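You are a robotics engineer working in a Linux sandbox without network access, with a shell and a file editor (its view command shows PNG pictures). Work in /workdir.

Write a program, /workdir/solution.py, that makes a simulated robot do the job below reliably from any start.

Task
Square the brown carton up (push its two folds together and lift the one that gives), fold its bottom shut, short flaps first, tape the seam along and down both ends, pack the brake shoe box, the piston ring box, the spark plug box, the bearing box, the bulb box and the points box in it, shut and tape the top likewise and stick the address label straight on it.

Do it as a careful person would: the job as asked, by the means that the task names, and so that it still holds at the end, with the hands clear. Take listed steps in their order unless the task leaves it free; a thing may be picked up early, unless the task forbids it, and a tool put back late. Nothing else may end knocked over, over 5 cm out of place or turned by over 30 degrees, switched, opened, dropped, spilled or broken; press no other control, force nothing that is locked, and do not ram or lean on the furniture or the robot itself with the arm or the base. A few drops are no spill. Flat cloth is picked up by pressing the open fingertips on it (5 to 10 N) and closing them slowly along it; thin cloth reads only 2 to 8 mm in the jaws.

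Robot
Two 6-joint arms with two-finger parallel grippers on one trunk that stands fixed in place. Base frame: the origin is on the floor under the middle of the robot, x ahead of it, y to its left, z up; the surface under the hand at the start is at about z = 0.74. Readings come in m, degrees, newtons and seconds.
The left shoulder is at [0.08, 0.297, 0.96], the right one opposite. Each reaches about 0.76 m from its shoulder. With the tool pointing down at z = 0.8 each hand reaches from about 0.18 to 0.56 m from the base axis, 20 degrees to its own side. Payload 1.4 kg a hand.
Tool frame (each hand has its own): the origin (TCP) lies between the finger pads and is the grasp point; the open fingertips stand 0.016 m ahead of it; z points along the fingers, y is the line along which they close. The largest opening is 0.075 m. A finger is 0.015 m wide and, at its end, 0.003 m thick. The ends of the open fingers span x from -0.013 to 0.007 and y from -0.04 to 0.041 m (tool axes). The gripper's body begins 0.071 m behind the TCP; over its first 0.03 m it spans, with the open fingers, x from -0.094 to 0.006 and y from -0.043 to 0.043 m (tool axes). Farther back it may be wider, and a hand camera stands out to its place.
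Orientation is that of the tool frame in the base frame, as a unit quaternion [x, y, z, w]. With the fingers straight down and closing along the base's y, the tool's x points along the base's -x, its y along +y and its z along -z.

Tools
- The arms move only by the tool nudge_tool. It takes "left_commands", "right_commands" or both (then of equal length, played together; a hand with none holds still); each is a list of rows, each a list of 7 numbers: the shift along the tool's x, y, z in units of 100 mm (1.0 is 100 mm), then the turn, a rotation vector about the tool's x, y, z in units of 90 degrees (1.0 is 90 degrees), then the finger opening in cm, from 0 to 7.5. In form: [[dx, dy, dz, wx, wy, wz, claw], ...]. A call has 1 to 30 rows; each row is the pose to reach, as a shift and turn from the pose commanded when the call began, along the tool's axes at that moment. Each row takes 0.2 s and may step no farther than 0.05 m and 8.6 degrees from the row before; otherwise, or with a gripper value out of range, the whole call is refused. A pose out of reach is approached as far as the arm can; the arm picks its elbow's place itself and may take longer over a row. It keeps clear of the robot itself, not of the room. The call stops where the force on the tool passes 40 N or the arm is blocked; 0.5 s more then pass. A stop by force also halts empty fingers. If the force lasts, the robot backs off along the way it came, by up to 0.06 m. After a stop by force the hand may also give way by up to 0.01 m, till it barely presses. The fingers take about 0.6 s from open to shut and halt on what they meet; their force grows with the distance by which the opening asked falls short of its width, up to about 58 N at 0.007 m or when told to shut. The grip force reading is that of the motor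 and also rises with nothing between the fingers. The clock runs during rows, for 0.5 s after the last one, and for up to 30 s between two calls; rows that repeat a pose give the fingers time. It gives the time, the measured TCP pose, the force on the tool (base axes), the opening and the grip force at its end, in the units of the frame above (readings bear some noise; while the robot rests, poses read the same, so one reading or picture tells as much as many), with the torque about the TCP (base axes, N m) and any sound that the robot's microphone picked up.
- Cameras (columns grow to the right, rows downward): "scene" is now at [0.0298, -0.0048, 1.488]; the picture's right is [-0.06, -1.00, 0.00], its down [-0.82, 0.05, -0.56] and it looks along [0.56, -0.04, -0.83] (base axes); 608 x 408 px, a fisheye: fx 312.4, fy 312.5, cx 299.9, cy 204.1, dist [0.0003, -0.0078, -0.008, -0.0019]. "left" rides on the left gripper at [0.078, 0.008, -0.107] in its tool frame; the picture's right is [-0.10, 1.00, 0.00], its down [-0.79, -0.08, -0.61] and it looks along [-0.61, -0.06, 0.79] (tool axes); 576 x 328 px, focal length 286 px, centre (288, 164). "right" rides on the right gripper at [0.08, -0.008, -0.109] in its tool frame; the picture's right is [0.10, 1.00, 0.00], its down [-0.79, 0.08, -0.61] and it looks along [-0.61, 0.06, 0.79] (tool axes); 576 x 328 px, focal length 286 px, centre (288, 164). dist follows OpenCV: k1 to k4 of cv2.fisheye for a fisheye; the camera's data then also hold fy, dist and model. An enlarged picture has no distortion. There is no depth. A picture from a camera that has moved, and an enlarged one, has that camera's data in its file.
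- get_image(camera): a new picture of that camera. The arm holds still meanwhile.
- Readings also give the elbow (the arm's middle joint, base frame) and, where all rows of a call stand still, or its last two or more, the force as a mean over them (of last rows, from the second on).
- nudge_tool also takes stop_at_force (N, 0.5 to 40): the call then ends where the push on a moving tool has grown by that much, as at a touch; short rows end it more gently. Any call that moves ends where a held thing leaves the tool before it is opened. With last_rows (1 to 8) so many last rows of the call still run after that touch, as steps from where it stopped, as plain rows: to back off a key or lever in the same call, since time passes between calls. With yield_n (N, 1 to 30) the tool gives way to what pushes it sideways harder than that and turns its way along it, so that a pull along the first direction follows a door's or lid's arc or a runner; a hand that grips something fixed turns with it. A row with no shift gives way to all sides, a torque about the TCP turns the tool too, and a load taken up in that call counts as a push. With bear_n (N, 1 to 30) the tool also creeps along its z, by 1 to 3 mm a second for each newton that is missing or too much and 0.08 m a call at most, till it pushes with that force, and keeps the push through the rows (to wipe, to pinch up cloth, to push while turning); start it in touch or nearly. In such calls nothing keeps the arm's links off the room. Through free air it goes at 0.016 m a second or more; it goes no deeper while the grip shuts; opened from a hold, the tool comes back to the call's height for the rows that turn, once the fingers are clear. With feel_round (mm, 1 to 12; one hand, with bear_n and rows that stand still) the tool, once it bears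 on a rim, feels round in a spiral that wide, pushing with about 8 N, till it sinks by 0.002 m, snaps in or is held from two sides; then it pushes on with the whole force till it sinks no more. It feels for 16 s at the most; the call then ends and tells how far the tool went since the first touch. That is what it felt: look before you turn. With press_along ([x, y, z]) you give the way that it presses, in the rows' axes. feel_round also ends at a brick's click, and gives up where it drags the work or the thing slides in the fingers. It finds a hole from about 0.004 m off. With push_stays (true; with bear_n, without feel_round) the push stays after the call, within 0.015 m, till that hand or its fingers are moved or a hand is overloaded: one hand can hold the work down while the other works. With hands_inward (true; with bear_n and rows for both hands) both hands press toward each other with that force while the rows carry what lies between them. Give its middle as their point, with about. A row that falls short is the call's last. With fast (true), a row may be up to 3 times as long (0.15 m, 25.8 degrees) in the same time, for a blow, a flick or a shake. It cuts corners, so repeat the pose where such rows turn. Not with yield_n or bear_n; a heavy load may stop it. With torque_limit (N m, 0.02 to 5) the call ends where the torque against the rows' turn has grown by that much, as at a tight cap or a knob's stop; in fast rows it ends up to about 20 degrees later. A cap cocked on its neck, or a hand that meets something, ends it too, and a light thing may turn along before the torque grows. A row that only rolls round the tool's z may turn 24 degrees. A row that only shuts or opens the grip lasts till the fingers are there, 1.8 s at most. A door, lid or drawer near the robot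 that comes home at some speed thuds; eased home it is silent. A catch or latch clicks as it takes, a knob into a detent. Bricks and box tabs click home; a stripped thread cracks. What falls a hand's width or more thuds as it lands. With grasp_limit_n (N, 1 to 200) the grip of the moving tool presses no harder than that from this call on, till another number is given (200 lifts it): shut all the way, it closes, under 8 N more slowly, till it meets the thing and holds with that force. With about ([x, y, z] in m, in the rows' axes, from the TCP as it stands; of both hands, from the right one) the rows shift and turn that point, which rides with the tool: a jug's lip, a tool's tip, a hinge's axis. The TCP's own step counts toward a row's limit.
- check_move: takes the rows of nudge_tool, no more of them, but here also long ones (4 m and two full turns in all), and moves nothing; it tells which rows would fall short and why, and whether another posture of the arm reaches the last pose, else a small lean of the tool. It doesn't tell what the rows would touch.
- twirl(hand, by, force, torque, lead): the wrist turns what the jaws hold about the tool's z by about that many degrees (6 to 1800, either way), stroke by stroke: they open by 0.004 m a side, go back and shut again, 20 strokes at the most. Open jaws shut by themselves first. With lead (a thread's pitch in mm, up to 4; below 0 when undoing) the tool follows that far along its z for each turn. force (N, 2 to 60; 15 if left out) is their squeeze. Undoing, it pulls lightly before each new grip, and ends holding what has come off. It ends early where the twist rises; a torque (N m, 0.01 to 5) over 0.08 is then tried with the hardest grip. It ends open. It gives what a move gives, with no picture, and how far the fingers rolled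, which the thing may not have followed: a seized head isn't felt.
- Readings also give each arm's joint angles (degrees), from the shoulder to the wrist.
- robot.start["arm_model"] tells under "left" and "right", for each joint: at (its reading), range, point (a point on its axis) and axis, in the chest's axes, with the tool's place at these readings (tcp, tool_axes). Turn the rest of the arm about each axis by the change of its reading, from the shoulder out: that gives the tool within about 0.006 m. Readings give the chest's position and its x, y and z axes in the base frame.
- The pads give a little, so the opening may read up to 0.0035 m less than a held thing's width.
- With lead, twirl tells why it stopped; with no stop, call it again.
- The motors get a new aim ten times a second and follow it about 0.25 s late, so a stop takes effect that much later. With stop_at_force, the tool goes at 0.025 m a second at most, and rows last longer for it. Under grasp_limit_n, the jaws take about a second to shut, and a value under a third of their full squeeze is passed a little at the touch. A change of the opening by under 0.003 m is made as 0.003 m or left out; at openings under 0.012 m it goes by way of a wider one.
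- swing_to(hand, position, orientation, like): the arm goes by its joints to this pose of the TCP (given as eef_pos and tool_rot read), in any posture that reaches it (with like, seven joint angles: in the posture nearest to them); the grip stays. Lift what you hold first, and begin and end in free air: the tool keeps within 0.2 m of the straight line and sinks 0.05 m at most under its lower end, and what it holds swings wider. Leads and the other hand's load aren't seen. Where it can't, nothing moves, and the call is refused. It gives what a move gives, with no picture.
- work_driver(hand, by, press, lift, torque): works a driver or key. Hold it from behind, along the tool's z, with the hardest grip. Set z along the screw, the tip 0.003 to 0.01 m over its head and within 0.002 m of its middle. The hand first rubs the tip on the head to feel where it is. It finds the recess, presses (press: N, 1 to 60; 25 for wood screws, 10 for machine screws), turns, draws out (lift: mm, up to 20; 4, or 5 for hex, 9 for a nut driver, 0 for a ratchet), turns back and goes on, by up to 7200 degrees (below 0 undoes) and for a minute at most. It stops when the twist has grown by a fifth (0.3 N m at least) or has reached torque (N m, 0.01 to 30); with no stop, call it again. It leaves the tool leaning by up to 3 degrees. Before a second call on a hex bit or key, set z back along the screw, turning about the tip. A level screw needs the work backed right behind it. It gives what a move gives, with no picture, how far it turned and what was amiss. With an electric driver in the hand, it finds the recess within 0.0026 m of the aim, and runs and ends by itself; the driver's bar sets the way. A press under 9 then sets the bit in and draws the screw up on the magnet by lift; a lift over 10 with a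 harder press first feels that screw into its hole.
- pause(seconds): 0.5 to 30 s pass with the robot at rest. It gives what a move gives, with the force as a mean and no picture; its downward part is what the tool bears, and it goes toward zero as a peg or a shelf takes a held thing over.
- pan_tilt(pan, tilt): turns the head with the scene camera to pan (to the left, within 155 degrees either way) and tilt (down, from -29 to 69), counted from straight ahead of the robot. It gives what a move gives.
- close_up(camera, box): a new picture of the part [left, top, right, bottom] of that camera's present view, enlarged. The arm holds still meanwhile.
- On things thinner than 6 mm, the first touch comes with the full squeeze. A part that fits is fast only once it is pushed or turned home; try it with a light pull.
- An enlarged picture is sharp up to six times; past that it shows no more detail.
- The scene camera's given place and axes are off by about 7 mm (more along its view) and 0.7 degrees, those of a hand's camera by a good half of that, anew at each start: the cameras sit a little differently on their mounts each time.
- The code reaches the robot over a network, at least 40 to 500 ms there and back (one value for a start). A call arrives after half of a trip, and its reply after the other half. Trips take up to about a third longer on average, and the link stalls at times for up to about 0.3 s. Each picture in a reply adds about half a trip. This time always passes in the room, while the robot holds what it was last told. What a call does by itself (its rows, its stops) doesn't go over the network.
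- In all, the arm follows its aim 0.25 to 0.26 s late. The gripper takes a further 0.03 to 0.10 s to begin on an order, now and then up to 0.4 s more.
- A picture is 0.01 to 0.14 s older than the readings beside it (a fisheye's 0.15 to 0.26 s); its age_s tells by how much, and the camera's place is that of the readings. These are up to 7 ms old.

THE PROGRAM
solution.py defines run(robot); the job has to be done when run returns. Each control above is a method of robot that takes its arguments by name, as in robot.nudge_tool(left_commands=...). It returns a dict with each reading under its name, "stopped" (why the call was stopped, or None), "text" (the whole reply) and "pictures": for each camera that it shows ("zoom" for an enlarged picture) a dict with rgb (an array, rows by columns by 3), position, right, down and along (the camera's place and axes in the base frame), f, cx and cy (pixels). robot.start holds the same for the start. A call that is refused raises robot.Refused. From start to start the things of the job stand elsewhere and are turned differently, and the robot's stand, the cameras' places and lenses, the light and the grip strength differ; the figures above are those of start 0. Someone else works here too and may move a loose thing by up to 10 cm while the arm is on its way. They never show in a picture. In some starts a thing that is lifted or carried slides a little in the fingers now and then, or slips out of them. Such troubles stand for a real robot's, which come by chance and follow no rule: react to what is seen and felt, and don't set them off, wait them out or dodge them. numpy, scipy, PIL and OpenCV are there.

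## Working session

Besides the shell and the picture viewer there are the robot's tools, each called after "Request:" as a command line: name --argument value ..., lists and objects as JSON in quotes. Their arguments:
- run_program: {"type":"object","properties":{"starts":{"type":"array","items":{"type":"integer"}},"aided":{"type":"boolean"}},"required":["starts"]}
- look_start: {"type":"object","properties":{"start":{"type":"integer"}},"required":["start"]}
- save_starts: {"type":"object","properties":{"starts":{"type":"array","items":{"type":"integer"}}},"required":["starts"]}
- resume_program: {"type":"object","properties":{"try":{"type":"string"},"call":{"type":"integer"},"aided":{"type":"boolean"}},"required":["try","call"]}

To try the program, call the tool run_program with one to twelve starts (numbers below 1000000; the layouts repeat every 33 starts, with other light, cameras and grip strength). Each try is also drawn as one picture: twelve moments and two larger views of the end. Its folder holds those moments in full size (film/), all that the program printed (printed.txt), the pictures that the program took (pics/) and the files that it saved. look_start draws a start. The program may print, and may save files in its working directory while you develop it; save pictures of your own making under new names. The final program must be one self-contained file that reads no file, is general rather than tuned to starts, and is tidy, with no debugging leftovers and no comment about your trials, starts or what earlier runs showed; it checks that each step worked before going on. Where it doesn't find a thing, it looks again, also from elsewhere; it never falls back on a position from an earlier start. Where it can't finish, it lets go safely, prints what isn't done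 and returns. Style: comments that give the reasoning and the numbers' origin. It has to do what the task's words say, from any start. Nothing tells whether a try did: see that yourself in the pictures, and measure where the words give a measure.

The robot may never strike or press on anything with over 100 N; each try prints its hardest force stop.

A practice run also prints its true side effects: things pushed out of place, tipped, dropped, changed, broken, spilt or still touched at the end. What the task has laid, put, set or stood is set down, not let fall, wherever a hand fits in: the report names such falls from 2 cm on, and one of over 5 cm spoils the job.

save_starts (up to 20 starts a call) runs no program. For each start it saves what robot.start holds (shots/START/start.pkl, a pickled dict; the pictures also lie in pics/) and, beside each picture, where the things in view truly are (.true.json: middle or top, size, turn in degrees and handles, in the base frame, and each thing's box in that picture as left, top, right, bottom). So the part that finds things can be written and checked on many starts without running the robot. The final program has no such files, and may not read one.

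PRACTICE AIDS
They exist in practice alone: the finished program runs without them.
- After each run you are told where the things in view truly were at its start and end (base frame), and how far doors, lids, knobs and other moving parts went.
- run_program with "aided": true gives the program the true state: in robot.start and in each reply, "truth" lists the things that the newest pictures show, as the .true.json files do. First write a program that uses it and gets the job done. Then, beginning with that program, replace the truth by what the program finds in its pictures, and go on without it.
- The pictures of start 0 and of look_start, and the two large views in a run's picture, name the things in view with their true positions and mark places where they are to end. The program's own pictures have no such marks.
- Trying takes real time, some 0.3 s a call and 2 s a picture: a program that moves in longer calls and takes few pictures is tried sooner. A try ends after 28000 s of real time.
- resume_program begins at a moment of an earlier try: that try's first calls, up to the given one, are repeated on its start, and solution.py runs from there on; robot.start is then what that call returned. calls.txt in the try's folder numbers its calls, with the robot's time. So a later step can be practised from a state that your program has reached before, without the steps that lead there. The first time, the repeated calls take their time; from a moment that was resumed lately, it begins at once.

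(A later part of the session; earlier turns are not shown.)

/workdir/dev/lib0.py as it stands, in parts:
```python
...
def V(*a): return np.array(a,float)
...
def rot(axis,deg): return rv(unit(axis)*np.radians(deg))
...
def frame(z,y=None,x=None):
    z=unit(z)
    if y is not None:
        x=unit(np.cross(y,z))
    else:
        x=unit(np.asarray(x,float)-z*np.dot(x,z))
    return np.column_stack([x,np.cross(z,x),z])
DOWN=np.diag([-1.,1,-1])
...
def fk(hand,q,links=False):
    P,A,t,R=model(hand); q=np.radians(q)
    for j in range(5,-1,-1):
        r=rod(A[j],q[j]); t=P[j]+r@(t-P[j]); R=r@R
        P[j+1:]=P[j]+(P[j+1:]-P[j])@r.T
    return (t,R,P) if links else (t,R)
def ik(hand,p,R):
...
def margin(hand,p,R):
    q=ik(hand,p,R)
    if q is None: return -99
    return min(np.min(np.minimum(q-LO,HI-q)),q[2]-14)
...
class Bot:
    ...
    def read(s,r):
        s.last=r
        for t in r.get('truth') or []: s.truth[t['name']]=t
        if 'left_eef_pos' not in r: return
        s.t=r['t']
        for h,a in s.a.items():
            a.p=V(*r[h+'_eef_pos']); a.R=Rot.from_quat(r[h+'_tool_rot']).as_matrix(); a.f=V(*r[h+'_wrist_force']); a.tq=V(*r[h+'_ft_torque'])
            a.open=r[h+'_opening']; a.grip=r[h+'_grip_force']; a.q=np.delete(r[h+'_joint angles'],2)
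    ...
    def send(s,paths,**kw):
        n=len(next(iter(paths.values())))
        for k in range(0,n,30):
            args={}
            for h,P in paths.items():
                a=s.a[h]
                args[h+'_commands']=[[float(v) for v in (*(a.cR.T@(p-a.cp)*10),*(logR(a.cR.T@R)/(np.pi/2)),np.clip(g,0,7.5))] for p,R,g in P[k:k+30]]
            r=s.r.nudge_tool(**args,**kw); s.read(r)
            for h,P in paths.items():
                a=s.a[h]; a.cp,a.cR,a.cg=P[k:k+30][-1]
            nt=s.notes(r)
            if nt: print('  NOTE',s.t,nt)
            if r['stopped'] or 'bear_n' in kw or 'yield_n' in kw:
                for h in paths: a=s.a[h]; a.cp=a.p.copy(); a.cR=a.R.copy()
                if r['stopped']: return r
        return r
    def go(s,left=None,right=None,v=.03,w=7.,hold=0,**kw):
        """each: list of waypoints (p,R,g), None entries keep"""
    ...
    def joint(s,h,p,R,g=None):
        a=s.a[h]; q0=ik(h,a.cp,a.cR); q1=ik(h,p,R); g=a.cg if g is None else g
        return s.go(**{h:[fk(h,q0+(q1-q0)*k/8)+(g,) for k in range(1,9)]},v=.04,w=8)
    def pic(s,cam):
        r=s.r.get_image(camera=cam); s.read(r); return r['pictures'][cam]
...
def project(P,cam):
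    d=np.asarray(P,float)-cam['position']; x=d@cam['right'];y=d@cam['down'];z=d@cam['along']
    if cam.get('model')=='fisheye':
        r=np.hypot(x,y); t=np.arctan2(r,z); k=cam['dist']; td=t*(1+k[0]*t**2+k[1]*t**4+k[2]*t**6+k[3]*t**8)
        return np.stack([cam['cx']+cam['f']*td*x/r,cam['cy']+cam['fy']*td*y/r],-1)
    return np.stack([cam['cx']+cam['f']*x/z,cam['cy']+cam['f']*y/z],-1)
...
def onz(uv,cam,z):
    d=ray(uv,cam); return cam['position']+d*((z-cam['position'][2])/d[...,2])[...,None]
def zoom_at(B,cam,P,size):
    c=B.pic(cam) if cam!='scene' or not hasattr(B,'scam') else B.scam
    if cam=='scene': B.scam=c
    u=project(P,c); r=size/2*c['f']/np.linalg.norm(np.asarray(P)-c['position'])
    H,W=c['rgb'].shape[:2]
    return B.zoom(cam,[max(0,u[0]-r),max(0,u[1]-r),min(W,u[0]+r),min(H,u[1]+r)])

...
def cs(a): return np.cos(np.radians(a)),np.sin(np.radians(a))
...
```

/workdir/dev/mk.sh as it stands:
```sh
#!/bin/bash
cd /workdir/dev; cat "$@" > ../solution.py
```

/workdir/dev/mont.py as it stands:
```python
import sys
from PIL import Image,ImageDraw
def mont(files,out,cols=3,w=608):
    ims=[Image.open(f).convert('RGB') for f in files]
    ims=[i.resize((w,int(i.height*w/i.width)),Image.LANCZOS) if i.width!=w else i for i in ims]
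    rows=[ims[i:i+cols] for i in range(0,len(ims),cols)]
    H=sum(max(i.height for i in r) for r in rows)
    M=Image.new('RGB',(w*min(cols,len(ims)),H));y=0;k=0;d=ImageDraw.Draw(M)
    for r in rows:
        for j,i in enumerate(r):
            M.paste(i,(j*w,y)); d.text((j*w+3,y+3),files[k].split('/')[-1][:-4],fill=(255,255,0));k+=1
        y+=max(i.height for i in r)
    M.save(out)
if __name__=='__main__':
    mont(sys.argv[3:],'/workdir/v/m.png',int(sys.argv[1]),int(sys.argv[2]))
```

View /workdir/v/m.png

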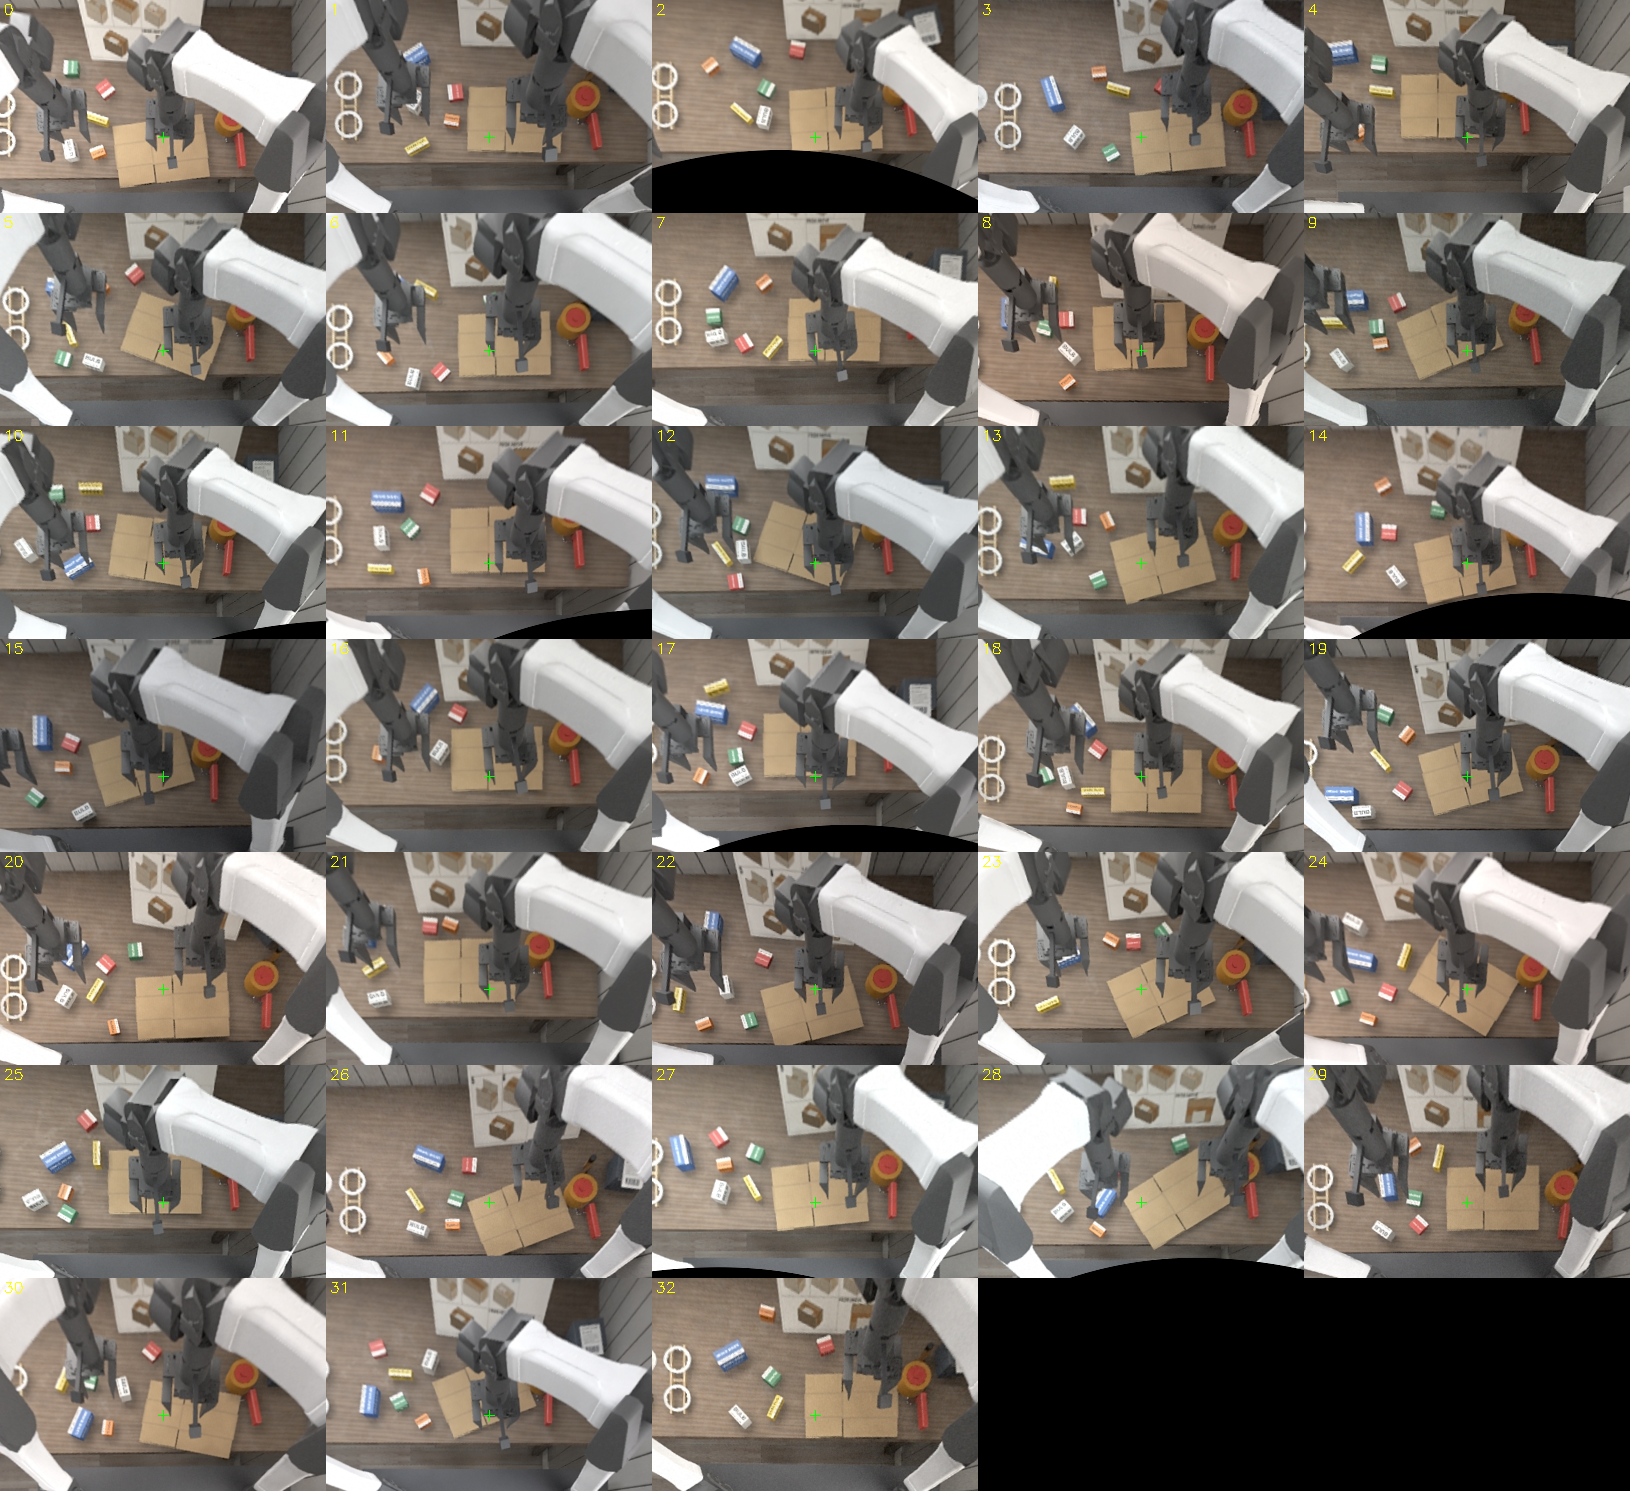

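```bash
cd /workdir/dev; cat > lib1.py <<'E'
def ortho(cam,z,c,half,res=.001):
    n=int(half/res); a=np.arange(n,-n,-1)*res
    P=np.stack([*np.meshgrid(c[0]+a,c[1]+a,indexing='ij'),np.full((2*n,2*n),z)],-1)
    uv=project(P,cam).astype('f4')
    return cv2.remap(cam['rgb'],uv[...,0],uv[...,1],cv2.INTER_LINEAR),P
def hsv(im):
    h=cv2.cvtColor(cv2.GaussianBlur(im,(0,0),1),cv2.COLOR_RGB2HSV).astype(float); return (h[...,0]*2+60)%360-60,h[...,1]/255,h[...,2]/255
def blobs(m,amin):
    n,L,st,_=cv2.connectedComponentsWithStats(m.astype('u1')); return [L==i for i in np.argsort(-st[:,4]) if i>0 and st[i,4]>=amin]
def find_gun(cam,c):
    im,P=ortho(cam,.775,c,.25); h,s,v=hsv(im); out={}
    for b in blobs((abs(h)<14)&(s>.5)&(v>.25),900):
        p=P[b][:,:2]; m=p.mean(0); w,e=np.linalg.eigh(np.cov((p-m).T)); L=np.sqrt(12*w)
        if L[1]>.09 and L[0]<.05: out['handle']=(m,e[:,1],L)
        elif L[1]<.08 and L[0]>.04:
            p=onz(project(V(*m,.775),cam),cam,.796); out['hub']=(p[:2],L)
    print(out)
    m,u,_=out['handle']; hub=out['hub'][0]; u=u*np.sign(u@(hub-m))
    return V(*m,.769),np.degrees(np.arctan2(u[1],u[0])),V(*hub,.769)
def gunR(Hd,lam):
    c,s=cs(lam); u=-c*Z-s*Hd; v=-(c*Hd-s*Z); return np.column_stack([u,v,np.cross(u,v)])
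def gripR(tau,flip):
    c,s=cs(tau); return frame([s,0,-c],y=[0,-1 if flip else 1,0])
E
cat > g1.py <<'E'
def run(robot):
    B=Bot(robot); B.st()
    B.joint('right',V(.2,-.12,1.12),rot(Y,-60)@DOWN@rot(Z,0),7.5) if 0 else None
    B.joint('right',V(.2,-.42,1.0),DOWN,7.5)
    B.joint('left',V(.25,.45,.98),DOWN,7.5)
    z=zoom_at(B,'scene',V(.47,-.33,.77),.45)
    hd,yaw,hub=find_gun(z,V(.47,-.33)); print(hd,yaw,hub)
    G=rot(Z,yaw); R=G@gripR(0,0); p=hd+G[:,0]*.03
    B.go(right=[(p+Z*.2,R),(p+Z*.07,R,6)],hold=2); B.st('above','r'); B.pic('right')
    B.go(right=(p+Z*.0,R,6),v=.015,hold=2); B.st('at','r'); B.pic('right')
    B.go(right=(None,None,0),hold=4); B.st('grip','r'); B.pic('right')
    B.go(right=(p+Z*.12,R),v=.01,hold=4); B.st('lift','r'); B.pic('right'); B.pic('scene')
    print([t for t in B.truth.values() if 'gun' in t['name']])
E
./mk.sh lib0.py lib1.py g1.py; cd ..; python3 -c "
exec(open('dev/lib0.py').read())
for p in [(.2,-.42,1.0),(.25,.45,.98),(.2,-.35,.98),(.2,-.3,.96)]: print(ik('right' if p[1]<0 else 'left',V(*p),DOWN))"
```

```text
[-33.1113 -11.2841 110.1773  81.1068  90.     -33.1113]
[-32.6609   1.245  103.3421  75.4129  90.     -32.6609]
[-15.2024 -17.959  119.6381  78.321   90.     -15.2024]
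[  0.     -19.493  125.2004  74.2926  90.       0.    ]
```

Request:
resume_program --try "015_start6" --call 62 --aided true

```text
start 6: the program ran to its end; ended at 159 s after 13 calls; force stops 0; side effects: pk gun is still touched; picture: runs/016_start6/film.png
truly, at the start (base frame, m): brown carton middle [0.428, 0.005, 0.742], turned -90.0 degrees; brake shoe box middle [0.633, 0.356, 0.758], turned 139.0 degrees; brown carton inside top [0.383, 0.005, 0.818], turned -90.0 degrees; piston ring box middle [0.319, 0.185, 0.749], turned -45.0 degrees; spark plug box middle [0.647, 0.238, 0.753], turned -120.0 degrees; bearing box middle [0.596, -0.023, 0.751], turned -162.0 degrees; bulb box middle [0.289, 0.289, 0.759], turned -14.0 degrees; points box middle [0.382, 0.402, 0.752], turned -140.0 degrees; address label middle [0.543, -0.475, 0.815], turned -90.0 degrees; brown carton back bottom flap middle [0.339, -0.145, 0.751], turned to 0.0 degrees (shut 90.0, open 0.0); brown carton front bottom flap middle [0.339, 0.005, 0.742], turned to 0.0 degrees (shut 90.0, open 0.0); brown carton left bottom flap middle [0.343, 0.04, 0.748], turned to 0.0 degrees (shut 90.0, open 0.0); brown carton left wall middle [0.428, 0.04, 0.748], turned to 2.0 degrees (shut 90.0, open 0.0); brown carton back wall middle [0.428, -0.145, 0.751], turned to 178.0 degrees (shut 90.0, open 0.0); brown carton left top flap middle [0.513, 0.04, 0.748], turned to 0.0 degrees (shut 90.0, open 0.0); brown carton front top flap middle [0.517, 0.005, 0.742], turned to 0.0 degrees (shut 90.0, open 0.0)
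truly, at the end (base frame, m): brown carton middle [0.31, 0.052, 0.866], turned -89.0 degrees; brake shoe box middle [0.633, 0.356, 0.758], turned 139.0 degrees; brown carton inside top [0.387, 0.053, 0.911], turned -89.0 degrees; piston ring box middle [0.318, 0.215, 0.749], turned -48.0 degrees; spark plug box middle [0.647, 0.238, 0.753], turned -120.0 degrees; bearing box middle [0.596, -0.023, 0.751], turned -162.0 degrees; bulb box middle [0.289, 0.289, 0.759], turned -14.0 degrees; points box middle [0.382, 0.402, 0.752], turned -140.0 degrees; address label middle [0.543, -0.475, 0.815], turned -90.0 degrees; red tape gun middle [0.449, -0.342, 0.861], turned 3.0 degrees; label feeder middle [0.569, -0.475, 0.777], turned -90.0 degrees; steel plate middle [0.393, 0.59, 0.753], turned -80.0 degrees; brown carton right top flap middle [0.388, -0.062, 0.782], turned to -0.0 degrees (shut 90.0, open 0.0); brown carton left wall middle [0.386, 0.162, 0.866], turned to 87.4 degrees (shut 90.0, open 0.0); brown carton right bottom flap middle [0.389, -0.024, 0.92], turned to 79.5 degrees (shut 90.0, open 0.0); plate rest middle [0.468, 0.59, 0.746], turned -90.0 degrees
truly, parts that move: brown carton back bottom flap turns from 90 (shut) to 0 (open) degrees: 0 at the start, -0.1 to 0 on the way, -0.1 at the end; brown carton front bottom flap turns from 90 (shut) to 0 (open) degrees: 0 at the start, 0 to 0.7 on the way, 0.5 at the end; brown carton left bottom flap turns from 90 (shut) to 0 (open) degrees: 0 at the start, 0 to 136.7 on the way, 83.6 at the end; brown carton left wall turns from 90 (shut) to 0 (open) degrees: 2 at the start, 2 to 89.8 on the way, 87.4 at the end; brown carton back wall turns from 90 (shut) to 0 (open) degrees: 178 at the start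, 90.2 to 178 on the way, 92.6 at the end; brown carton left top flap turns from 90 (shut) to 0 (open) degrees: 0 at the start, 0 to 1.2 on the way, 1.2 at the end; brown carton front top flap turns from 90 (shut) to 0 (open) degrees: 0 at the start, 0 to 0 on the way, 0 at the end; brown carton right wall turns from 90 (shut) to 0 (open) degrees: 89.8 at the start, 87.4 to 89.8 on the way, 87.4 at the end
 t=138.8 l p=[0.3552 0.1907 0.9744] err=[0. 0. 0.] rerr=[0. 0. 0.] F=[-3.  -2.  -0.1] T=[0.05 0.01 0.04] op=0.0 gr=45.5
 t=138.8 r p=[ 0.3608 -0.0879  0.9719] err=[0. 0. 0.] rerr=[0. 0. 0.] F=[2.4 0.1 0.7] T=[-0.03  0.01 -0.04] op=0.0 gr=45.5
{'handle': (array([ 0.3775, -0.3644]), array([-0.9962, -0.0867]), array([0.0403, 0.1383])), 'hub': (array([ 0.4982, -0.3271]), array([0.0643, 0.0648]))}
[ 0.3775 -0.3644  0.769 ] 4.971996108829647 [ 0.4982 -0.3271  0.769 ]
above t=149.4 r p=[ 0.4115 -0.3619  0.8431] err=[ 4.1 -0.1  4.1] rerr=[ 0.6 -0.8  0.8] F=[-0.5  0.6  2.5] T=[0.04 0.03 0.04] op=0.0598 gr=0.0
at t=151.8 r p=[ 0.4122 -0.3627  0.7753] err=[ 4.8 -0.9  6.3] rerr=[ 0.6 -0.8  0.6] F=[ 0.  -0.3  1.3] T=[-0.04  0.07 -0.03] op=0.0598 gr=0.0
grip t=154.0 r p=[ 0.411  -0.3636  0.7748] err=[ 3.6 -1.8  5.8] rerr=[ 0.4 -0.3  0.4] F=[-1.5  0.7  2.6] T=[ 0.11  0.09 -0.06] op=0.0218 gr=59.9
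lift t=158.2 r p=[ 0.3981 -0.3618  0.8712] err=[ -9.3  -0.  -17.8] rerr=[0.8 3.6 0.4] F=[-1.   0.3 -6.6] T=[-0.07  0.28  0.01] op=0.0218 gr=59.9
[{'name': 'red tape gun', 'centre': [0.449, -0.342, 0.861], 'size': [0.307, 0.125, 0.058], 'yaw': 3.0, 'tilt': 4, 'foot_top_z': [0.821, 0.901], 'handles': [[0.357, -0.365, 0.867]]}]
```

```bash
cd /workdir; ls runs/016_start6/pics/*.png; python3 dev/mont.py 3 500 runs/016_start6/pics/*.png; cat runs/016_start6/calls.txt | tail -14
```

```text
runs/016_start6/pics/087_scene.png
runs/016_start6/pics/090_scene.png
runs/016_start6/pics/091_zoom.png
runs/016_start6/pics/093_right.png
runs/016_start6/pics/095_right.png
runs/016_start6/pics/098_right.png
runs/016_start6/pics/100_right.png
runs/016_start6/pics/101_scene.png
62 138.8 s get_image
63 142.8 s nudge_tool
64 145.1 s nudge_tool
65 145.3 s get_image
66 145.6 s close_up
67 149.4 s nudge_tool
68 149.6 s get_image
69 151.8 s nudge_tool
70 152.0 s get_image
71 154.0 s nudge_tool
72 154.2 s get_image
73 158.2 s nudge_tool
74 158.4 s get_image
75 158.7 s get_image
```

View /workdir/v/m.png

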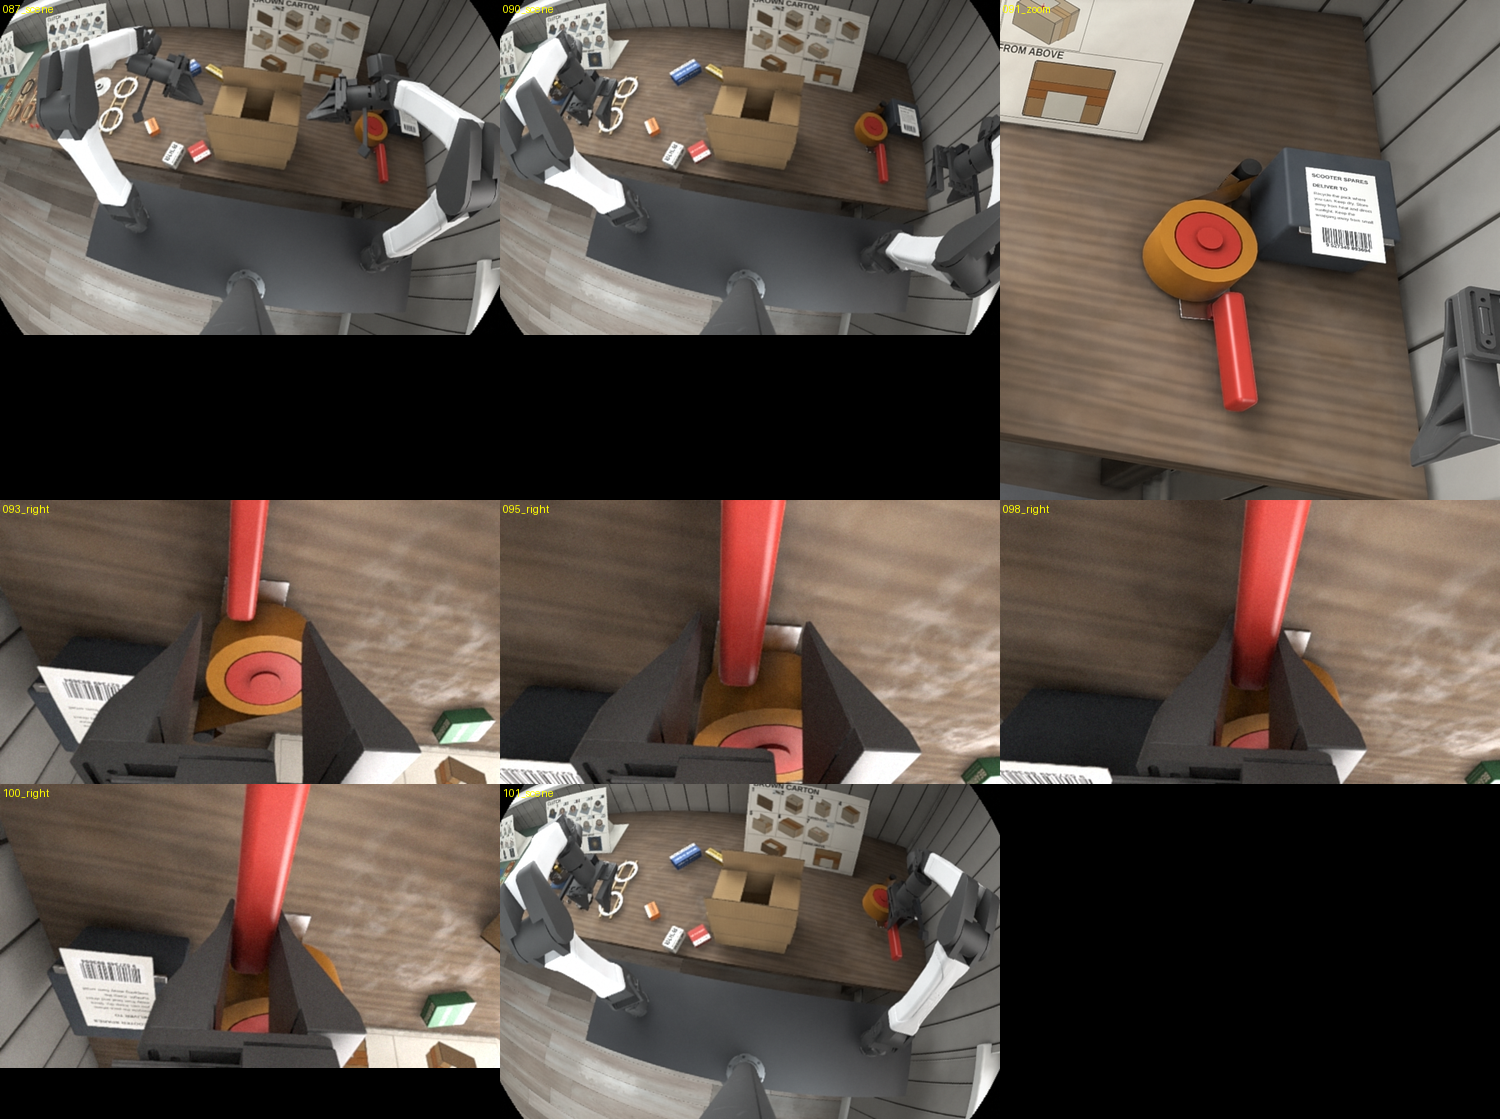

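```bash
cd /workdir/dev; cat >> lib1.py <<'E'
def hdir(a): return V(*cs(a),0)
ROLLER=V(.1415,-.05,0); GRIP=V(-.05,-.016,0)
def gun_tool(P,H,lam,tau=0,grip=GRIP):
    G=gunR(hdir(H),lam); return P+G@(grip-ROLLER),G@gripR(tau,1)
E
cat lib0.py lib1.py > /tmp/l.py; cat >> /tmp/l.py <<'E'
for H in (110,130,150,170):
  print(H,[int(margin('right',*gun_tool(V(.52,-.33,.752)+hdir(H)*d,H,l))) for d in (0,.1) for l in (0,30,50)], ik('right',*gun_tool(V(.52,-.33,.752),H,30)))
G=rot(Z,-65)
for f in (0,1): print(ik('right',V(.38,-.22,.77),G@gripR(0,f)),ik('right',V(.38,-.22,.9),G@gripR(0,f)))
E
python3 /tmp/l.py
```

```text
110 [16, 5, -11, 10, 3, -9] [ -0.8165  19.755  153.0232 -82.7782  69.1835 -30.    ]
130 [22, 6, -17, 12, -1, -33] [-14.0926  21.0512 150.4435 -81.4948  35.9074 -30.    ]
150 [2, 4, -11, 4, 0, -42] [-23.3813  26.272  140.009  -76.281    6.6187 -30.    ]
170 [-99, -47, -29, -62, -32, -13] [-27.4058  57.9613  76.057  135.9816  17.4058 150.    ]
[  6.7579  31.6875 115.7972  32.5153  90.      71.7579] [  6.7579  17.433  102.8121  59.7549  90.      71.7579]
[ 21.6892  29.0453 120.4063  30.5483  90.     -93.3108] [ 21.6892  13.9873 107.2787  58.7339  90.     -93.3108]
```

```bash
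cd /workdir/dev; cat lib0.py lib1.py > /tmp/l.py; cat >> /tmp/l.py <<'E'
for tau in (10,20):
 for H in (110,120,130,140):
  print(tau,H,[int(margin('right',*gun_tool(V(.52,-.33,.752)+hdir(H)*d,H,l,tau))) for d in (0,.1) for l in (0,30,45,55)], ik('right',*gun_tool(V(.52,-.33,.752),H,30,tau)))
G=rot(Z,-65)
for t in (10,20): print(ik('right',V(.38,-.22,.77),G@gripR(t,1)),ik('right',V(.38,-.22,.9),G@gripR(t,1)))
E
python3 /tmp/l.py
cat > g2.py <<'E'
def gt(B,tag):
    print(tag,[(t['centre'],t['yaw'],t['tilt'],t['handles']) for t in B.last['truth'] if 'gun' in t['name']]); B.st(tag,'r')
def run(robot):
    B=Bot(robot); a=B.Rt; a.cg=0; a.cp=V(.4074,-.3618,.889); a.cR=rot(Z,5)@DOWN
    G=rot(Z,-65); p=V(.38,-.22,.769)
    B.go(right=[(p+Z*.12,G@gripR(0,0)),(p+Z*.04,None)])
    B.go(right=(p+Z*.003,None),v=.008,hold=2); B.st('down','r')
    B.go(right=(None,None,6),hold=3); B.go(right=(p+Z*.14,None)); 
    R=G@gripR(15,1); B.joint('right',V(.3,-.3,.96),rot(Z,0)@DOWN); B.pic('scene'); gt(B,'laid')
    T=B.truth['red tape gun']; G=rot(Z,T['yaw']); p=V(*T['centre'])+G@GRIP; R=G@gripR(15,1); p[2]=.757
    B.joint('right',p-R[:,2]*.1,R); B.go(right=(p,R),v=.015,hold=2); B.pic('right')
    B.go(right=(None,None,0),hold=4); gt(B,'grip')
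    B.go(right=(p+Z*.2,None),v=.02,hold=2); B.pic('scene'); gt(B,'lift')
    B.joint('right',*gun_tool(V(.5,-.3,.85),120,30,15)); B.pic('scene'); gt(B,'hang'); zoom_at(B,'scene',V(.5,-.3,.85),.3)
E
./mk.sh lib0.py lib1.py g2.py
```

```text
10 110 [41, 24, 11, -1, 29, 21, 13, 3] [  2.6406  10.2975 150.2297 -61.6772  77.8212 -32.2626]
10 120 [37, 23, 8, -7, 30, 14, 6, -7] [ -4.0514   9.2424 151.0897 -60.4647  61.3477 -35.1489]
10 130 [26, 25, 9, -10, 34, 10, 1, -22] [-10.706    9.4626 149.5631 -56.7456  44.9954 -39.1321]
10 140 [16, 27, 14, -8, 21, 9, -3, -42] [-16.5908  10.6234 145.4402 -48.3538  29.6279 -45.8947]
20 110 [50, 30, 25, 15, 37, 28, 29, 22] [  5.9813   5.0336 144.6182 -42.3885  86.4619 -32.6654]
20 120 [41, 28, 18, 8, 38, 20, 16, 12] [ -0.1344   2.9509 146.5254 -41.2319  71.1038 -37.6603]
20 130 [32, 28, 14, 4, 39, 15, 5, 1] [ -6.6485   2.3903 146.0232 -37.3588  55.5345 -43.8567]
20 140 [24, 32, 14, 5, 28, 13, -1, -12] [-12.8379   3.4198 142.7198 -29.1319  40.7123 -52.6905]
[ 26.6761  30.7213 120.8255  28.7488  99.9957 -88.298 ] [ 26.6761  14.6899 108.8215  56.7841  99.9957 -88.298 ]
[ 31.2546  33.9281 120.0665  28.2762 109.8759 -83.3475] [ 31.2546  16.7575 109.7732  55.74   109.8759 -83.3475]
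```

Request:
resume_program --try "016_start6" --call 75 --aided true

```text
start 6: the program ran to its end; ended at 190 s after 16 calls; force stops 0; side effects: pk gun is still touched; picture: runs/017_start6/film.png
truly, at the start (base frame, m): brown carton middle [0.428, 0.005, 0.742], turned -90.0 degrees; brake shoe box middle [0.633, 0.356, 0.758], turned 139.0 degrees; brown carton inside top [0.383, 0.005, 0.818], turned -90.0 degrees; piston ring box middle [0.319, 0.185, 0.749], turned -45.0 degrees; spark plug box middle [0.647, 0.238, 0.753], turned -120.0 degrees; bearing box middle [0.596, -0.023, 0.751], turned -162.0 degrees; bulb box middle [0.289, 0.289, 0.759], turned -14.0 degrees; points box middle [0.382, 0.402, 0.752], turned -140.0 degrees; address label middle [0.543, -0.475, 0.815], turned -90.0 degrees; brown carton back bottom flap middle [0.339, -0.145, 0.751], turned to 0.0 degrees (shut 90.0, open 0.0); brown carton front bottom flap middle [0.339, 0.005, 0.742], turned to 0.0 degrees (shut 90.0, open 0.0); brown carton left bottom flap middle [0.343, 0.04, 0.748], turned to 0.0 degrees (shut 90.0, open 0.0); brown carton left wall middle [0.428, 0.04, 0.748], turned to 2.0 degrees (shut 90.0, open 0.0); brown carton back wall middle [0.428, -0.145, 0.751], turned to 178.0 degrees (shut 90.0, open 0.0); brown carton left top flap middle [0.513, 0.04, 0.748], turned to 0.0 degrees (shut 90.0, open 0.0); brown carton front top flap middle [0.517, 0.005, 0.742], turned to 0.0 degrees (shut 90.0, open 0.0)
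truly, at the end (base frame, m): brown carton middle [0.31, 0.052, 0.866], turned -89.0 degrees; brake shoe box middle [0.633, 0.356, 0.758], turned 139.0 degrees; brown carton inside top [0.387, 0.053, 0.911], turned -89.0 degrees; piston ring box middle [0.318, 0.215, 0.749], turned -48.0 degrees; spark plug box middle [0.647, 0.238, 0.753], turned -120.0 degrees; bulb box middle [0.289, 0.289, 0.759], turned -14.0 degrees; points box middle [0.382, 0.402, 0.752], turned -140.0 degrees; address label middle [0.543, -0.475, 0.815], turned -90.0 degrees; red tape gun middle [0.458, -0.281, 0.955], turned -73.0 degrees; brown carton right wall middle [0.388, -0.062, 0.866], turned to 87.4 degrees (shut 90.0, open 0.0); brown carton right bottom flap middle [0.389, -0.024, 0.92], turned to 79.5 degrees (shut 90.0, open 0.0); brown carton right top flap middle [0.388, -0.062, 0.782], turned to -0.0 degrees (shut 90.0, open 0.0); brown carton back bottom flap middle [0.463, 0.047, 0.955], turned to -0.1 degrees (shut 90.0, open 0.0); steel plate middle [0.393, 0.59, 0.753], turned -80.0 degrees; brown carton back wall middle [0.463, 0.047, 0.866], turned to 92.6 degrees (shut 90.0, open 0.0); brown carton front bottom flap middle [0.31, 0.052, 0.955], turned to 0.5 degrees (shut 90.0, open 0.0)
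truly, parts that move: brown carton back bottom flap turns from 90 (shut) to 0 (open) degrees: 0 at the start, -0.1 to 0 on the way, -0.1 at the end; brown carton front bottom flap turns from 90 (shut) to 0 (open) degrees: 0 at the start, 0 to 0.5 on the way, 0.5 at the end; brown carton left bottom flap turns from 90 (shut) to 0 (open) degrees: 0 at the start, 0 to 83.6 on the way, 83.6 at the end; brown carton left wall turns from 90 (shut) to 0 (open) degrees: 2 at the start, 2 to 87.4 on the way, 87.4 at the end; brown carton back wall turns from 90 (shut) to 0 (open) degrees: 178 at the start, 92.6 to 178 on the way, 92.6 at the end; brown carton left top flap turns from 90 (shut) to 0 (open) degrees: 0 at the start, 0 to 1.2 on the way, 1.2 at the end; brown carton front top flap turns from 90 (shut) to 0 (open) degrees: 0 at the start, 0 to 0.2 on the way, 0.2 at the end; brown carton right bottom flap turns from 90 (shut) to 0 (open) degrees: 79.5 at the start, 79.5 to 79.5 on the way, 79.5 at the end
down t=164.2 r p=[ 0.3778 -0.2252  0.7779] err=[-2.2 -5.2  5.9] rerr=[-1.   0.6  0.3] F=[-0.7 -0.1  1.4] T=[-0.32  0.06 -0.12] op=0.0218 gr=59.2
laid [([0.411, -0.267, 0.769], -66.0, 0, [[0.358, -0.189, 0.769]])]
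laid t=172.5 r p=[ 0.3047 -0.3009  0.959 ] err=[ 4.7 -0.9 -1. ] rerr=[ 0.3 -0.5  0.1] F=[ 0.3  1.7 -0.4] T=[-0.05 -0.03 -0.03] op=0.0598 gr=0.0
grip [([0.412, -0.267, 0.769], -67.0, 0, [[0.36, -0.188, 0.769]])]
grip t=181.6 r p=[ 0.3764 -0.2243  0.7612] err=[0.4 3.5 4.2] rerr=[1.  0.  0.2] F=[-0.3  0.1  1.8] T=[ 0.07  0.2  -0.02] op=0.0221 gr=60.0
lift [([0.402, -0.268, 0.942], -67.0, 4, [[0.349, -0.189, 0.948]])]
lift t=184.7 r p=[ 0.3663 -0.2255  0.9395] err=[ -9.7   2.3 -17.5] rerr=[1.7 3.7 0.1] F=[-0.6  0.1 -6.2] T=[ 0.23  0.15 -0.04] op=0.0218 gr=59.8
hang [([0.458, -0.281, 0.955], -73.0, 83, [[0.438, -0.23, 1.033]])]
hang t=188.9 r p=[ 0.4544 -0.2418  0.9946] err=[-12.4   0.8 -38.2] rerr=[0.8 9.  0.4] F=[ 3.1  0.4 -3.2] T=[ 0.17  0.15 -0.03] op=0.0218 gr=60.4
```

```bash
cd /workdir; ls runs/017_start6/pics/*.png | tail -4; python3 dev/mont.py 3 500 $(ls runs/017_start6/pics/*.png | tail -3); tail -1 runs/017_start6/calls.txt
```

```text
runs/017_start6/pics/118_scene.png
runs/017_start6/pics/120_scene.png
runs/017_start6/pics/121_scene.png
runs/017_start6/pics/122_zoom.png
91 189.6 s close_up
```

View /workdir/v/m.png

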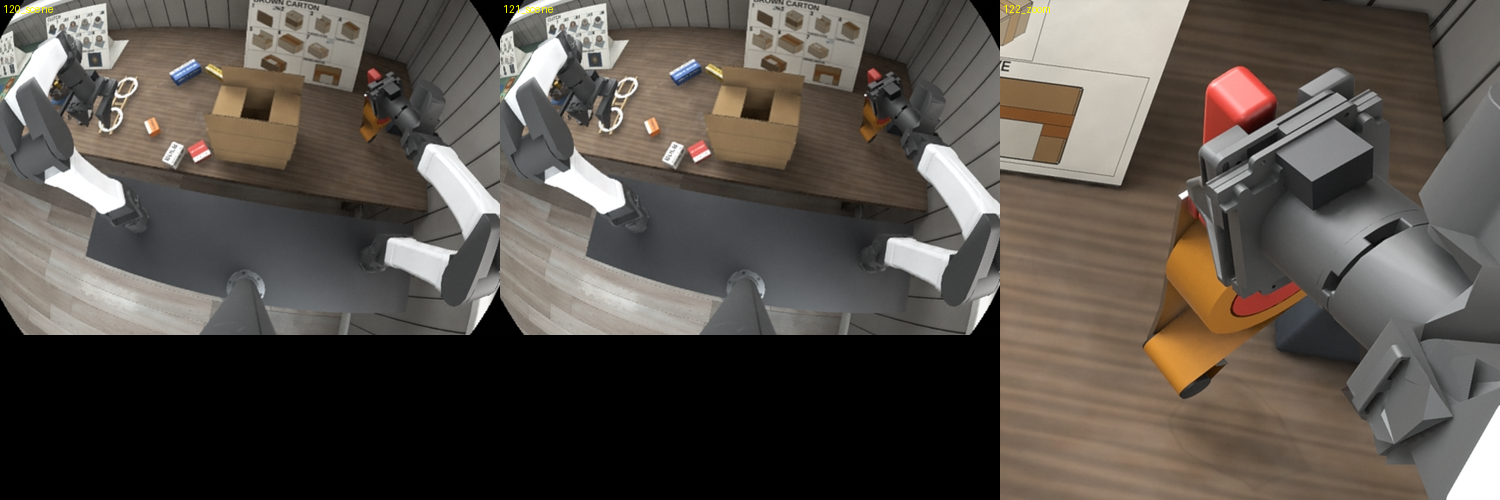

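```bash
cd /workdir/dev; python3 - <<'E'
s=open('lib0.py').read()
s=s.replace("""                a=s.a[h]; a.cp,a.cR,a.cg=P[k:k+30][-1]
""","""                a=s.a[h]; a.cp,a.cR,a.cg=P[k:k+30][-1]
                if not r['stopped']:
                    with open('log.pkl','ab') as f: pickle.dump((h,s.t,a.cp,a.cR,a.p,a.R,a.q,a.f,a.tq),f)
""")
open('lib0.py','w').write(s)
E
cat >> lib1.py <<'E'
def roller_of(a,tau=15,grip=GRIP):
    G=a.R@gripR(tau,1).T; return a.p+G@(ROLLER-grip),G
def gt(B,tag):
    P,G=roller_of(B.Rt); a=B.Rt; qc=ik('right',a.cp,a.cR)
    print(tag,B.t,'roller',np.round(P,3),'lam %.1f'%np.degrees(np.arcsin(G[2,1])),'lean %.1f'%np.degrees(np.arcsin(G[2,2])),'dq',np.round(a.q-qc,1),'F',a.f,'T',a.tq,a.open,[(t['centre'],t['handles']) for t in B.last.get('truth') or [] if 'gun' in t['name']])
E
cat > g3.py <<'E'
def run(robot):
    B=Bot(robot); a=B.Rt; a.cg=0; a.cp,a.cR=gun_tool(V(.5,-.3,.85),120,30,15); gt(B,'0')
    off=np.zeros(6)
    def to(P,lam,**k):
        B.go(right=fk('right',ik('right',*gun_tool(P,120,lam,15))+off),**k)
    P=V(.47,-.28,.79); H=hdir(120)
    for i in range(4):
        to(P,30,hold=1); gt(B,'settle'); off+=ik('right',*gun_tool(P,120,30,15))-a.q
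    c=B.pic('scene'); B.scam=c
    def z(): zoom_at(B,'scene',V(.46,-.24,.77),.22)
    for zz in (.77,.755,.74,.72,.70):
        P[2]=zz; to(P,30,v=.008,hold=1); gt(B,zz)
    z()
    for d in (.02,.04,.06,.08,.1):
        to(P+H*d,30,v=.005,hold=1); gt(B,d)
    z()
E
./mk.sh lib0.py lib1.py g3.py
```

```text
(no output)
```

Request:
resume_program --try "017_start6" --call 91 --aided true

```text
start 6: the program ran to its end; ended at 213 s after 17 calls; force stops 0; side effects: pk gun is still touched; picture: runs/018_start6/film.png
truly, at the start (base frame, m): brown carton middle [0.428, 0.005, 0.742], turned -90.0 degrees; brake shoe box middle [0.633, 0.356, 0.758], turned 139.0 degrees; brown carton inside top [0.383, 0.005, 0.818], turned -90.0 degrees; piston ring box middle [0.319, 0.185, 0.749], turned -45.0 degrees; spark plug box middle [0.647, 0.238, 0.753], turned -120.0 degrees; bearing box middle [0.596, -0.023, 0.751], turned -162.0 degrees; bulb box middle [0.289, 0.289, 0.759], turned -14.0 degrees; points box middle [0.382, 0.402, 0.752], turned -140.0 degrees; address label middle [0.543, -0.475, 0.815], turned -90.0 degrees; brown carton back bottom flap middle [0.339, -0.145, 0.751], turned to 0.0 degrees (shut 90.0, open 0.0); brown carton front bottom flap middle [0.339, 0.005, 0.742], turned to 0.0 degrees (shut 90.0, open 0.0); brown carton left bottom flap middle [0.343, 0.04, 0.748], turned to 0.0 degrees (shut 90.0, open 0.0); brown carton left wall middle [0.428, 0.04, 0.748], turned to 2.0 degrees (shut 90.0, open 0.0); brown carton back wall middle [0.428, -0.145, 0.751], turned to 178.0 degrees (shut 90.0, open 0.0); brown carton left top flap middle [0.513, 0.04, 0.748], turned to 0.0 degrees (shut 90.0, open 0.0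); brown carton front top flap middle [0.517, 0.005, 0.742], turned to 0.0 degrees (shut 90.0, open 0.0)
truly, at the end (base frame, m): brown carton middle [0.31, 0.052, 0.866], turned -89.0 degrees; brake shoe box middle [0.633, 0.356, 0.758], turned 139.0 degrees; brown carton inside top [0.387, 0.053, 0.911], turned -89.0 degrees; piston ring box middle [0.318, 0.215, 0.749], turned -48.0 degrees; spark plug box middle [0.647, 0.238, 0.753], turned -120.0 degrees; bearing box middle [0.596, -0.023, 0.751], turned -162.0 degrees; bulb box middle [0.289, 0.289, 0.759], turned -14.0 degrees; points box middle [0.382, 0.402, 0.752], turned -140.0 degrees; address label middle [0.543, -0.475, 0.815], turned -90.0 degrees; red tape gun middle [0.42, -0.171, 0.899], turned -44.0 degrees; brown carton right wall middle [0.388, -0.062, 0.866], turned to 87.4 degrees (shut 90.0, open 0.0); brown carton right bottom flap middle [0.389, -0.024, 0.92], turned to 79.5 degrees (shut 90.0, open 0.0); brown carton right top flap middle [0.388, -0.062, 0.782], turned to -0.0 degrees (shut 90.0, open 0.0); brown carton back bottom flap middle [0.463, 0.047, 0.955], turned to -0.1 degrees (shut 90.0, open 0.0); brown carton back wall middle [0.463, 0.047, 0.866], turned to 92.6 degrees (shut 90.0, open 0.0); brown carton front bottom flap middle [0.31, 0.052, 0.955], turned to 0.5 degrees (shut 90.0, open 0.0)
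truly, parts that move: brown carton back bottom flap turns from 90 (shut) to 0 (open) degrees: 0 at the start, -0.1 to 0 on the way, -0.1 at the end; brown carton front bottom flap turns from 90 (shut) to 0 (open) degrees: 0 at the start, 0 to 0.5 on the way, 0.5 at the end; brown carton left bottom flap turns from 90 (shut) to 0 (open) degrees: 0 at the start, 0 to 0 on the way, 0 at the end; brown carton left wall turns from 90 (shut) to 0 (open) degrees: 2 at the start, 2 to 87.4 on the way, 87.4 at the end; brown carton back wall turns from 90 (shut) to 0 (open) degrees: 178 at the start, 92.6 to 178 on the way, 92.6 at the end; brown carton left top flap turns from 90 (shut) to 0 (open) degrees: 0 at the start, 0 to 0 on the way, 0 at the end; brown carton front top flap turns from 90 (shut) to 0 (open) degrees: 0 at the start, 0 to 0.2 on the way, 0.2 at the end; brown carton right top flap turns from 90 (shut) to 0 (open) degrees: -0 at the start, -0 to -0 on the way, -0 at the end
.456 -0.278  0.775] lam 28.2 lean 1.9 dq [-0.6  1.2  1.5  6.7 -1.5  2.7] F [-1.3 -0.2 -5.6] T [0.24 0.15 0.04] 0.0218 [([0.439, -0.263, 0.922], [[0.411, -0.212, 0.997]])]
settle 193.6 roller [ 0.466 -0.281  0.784] lam 29.8 lean 0.7 dq [-0.7  1.6  2.2  6.2 -1.5  2.7] F [-0.2  0.4 -5.4] T [0.26 0.19 0.02] 0.0218 [([0.444, -0.264, 0.93], [[0.413, -0.212, 1.003]])]
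settle 194.8 roller [ 0.475 -0.279  0.795] lam 30.3 lean -0.7 dq [-0.7  1.6  1.7  5.9 -1.6  2.6] F [ 0.1 -0.2 -6. ] T [0.26 0.09 0.03] 0.0218 [([0.449, -0.263, 0.941], [[0.417, -0.211, 1.014]])]
0.77 196.9 roller [ 0.477 -0.28   0.78 ] lam 30.5 lean -1.1 dq [-0.7  0.7  0.8  6.4 -1.6  2.5] F [-1.1 -0.4 -1.9] T [0.24 0.21 0.02] 0.0218 [([0.45, -0.263, 0.926], [[0.417, -0.211, 0.999]])]
0.755 198.2 roller [ 0.478 -0.279  0.767] lam 30.5 lean -1.3 dq [-0.6  0.2  0.7  6.8 -1.6  2.5] F [-0.1 -1.1 -1.2] T [0.23 0.23 0.  ] 0.0218 [([0.451, -0.263, 0.914], [[0.418, -0.211, 0.986]])]
0.74 199.5 roller [ 0.482 -0.279  0.754] lam 30.8 lean -1.8 dq [-0.7  0.4  0.7  6.1 -1.6  2.5] F [-0.2  0.2 -0.4] T [ 0.26  0.19 -0.04] 0.0218 [([0.453, -0.262, 0.9], [[0.419, -0.211, 0.973]])]
0.72 201.0 roller [ 0.502 -0.278  0.754] lam 32.5 lean -5.3 dq [-0.8  0.3  0.1  3.1 -1.6  1.9] F [-0.2  0.4  1.4] T [ 0.08  0.18 -0.02] 0.0218 [([0.464, -0.262, 0.9], [[0.425, -0.21, 0.969]])]
0.7 202.5 roller [ 0.519 -0.278  0.754] lam 34.4 lean -8.4 dq [-0.6 -0.7 -0.2  1.  -1.4  1. ] F [-0.3 -0.2  2.4] T [-0.01  0.05  0.04] 0.0218 [([0.472, -0.262, 0.898], [[0.429, -0.21, 0.965]])]
0.02 204.6 roller [ 0.512 -0.264  0.754] lam 35.0 lean -8.5 dq [-1.   0.  -0.3  0.3 -1.2 -0.3] F [ 1.6 -0.5 -0.9] T [-0.12  0.08  0.01] 0.0218 [([0.464, -0.247, 0.898], [[0.42, -0.194, 0.964]])]
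0.04 206.5 roller [ 0.503 -0.245  0.754] lam 35.0 lean -8.7 dq [-0.9  0.3 -0.4  0.1 -0.9 -1. ] F [ 2.1 -0.6 -0.6] T [-0.18 -0.04  0.03] 0.0218 [([0.454, -0.228, 0.898], [[0.411, -0.176, 0.964]])]
0.06 208.4 roller [ 0.49  -0.224  0.755] lam 34.0 lean -8.9 dq [-0.9 -0.6 -0.3  0.7 -1.2 -1.1] F [ 4.3 -0.3 -4.1] T [-0.14 -0.18  0.06] 0.0218 [([0.443, -0.208, 0.898], [[0.399, -0.157, 0.965]])]
0.08 210.3 roller [ 0.479 -0.202  0.755] lam 33.4 lean -9.2 dq [-0.7 -0.6 -0.   0.1 -1.  -1.3] F [1.  0.2 0.3] T [-0.19 -0.12  0.03] 0.0218 [([0.432, -0.189, 0.899], [[0.388, -0.139, 0.967]])]
0.1 212.2 roller [ 0.468 -0.183  0.755] lam 33.0 lean -9.6 dq [-0.7 -0.6  0.2 -0.6 -0.7 -1.8] F [-0.2 -0.2 -0.4] T [-0.26 -0.09  0.03] 0.0218 [([0.42, -0.171, 0.899], [[0.377, -0.122, 0.967]])]
```

```bash
cd /workdir; python3 dev/mont.py 2 608 $(ls runs/018_start6/pics/*zoom.png | tail -2); tail -1 runs/018_start6/calls.txt; ls runs/018_start6
```

```text
108 212.4 s close_up
calls.txt
film
film.png
log.pkl
pics
printed.txt
solution.py
```

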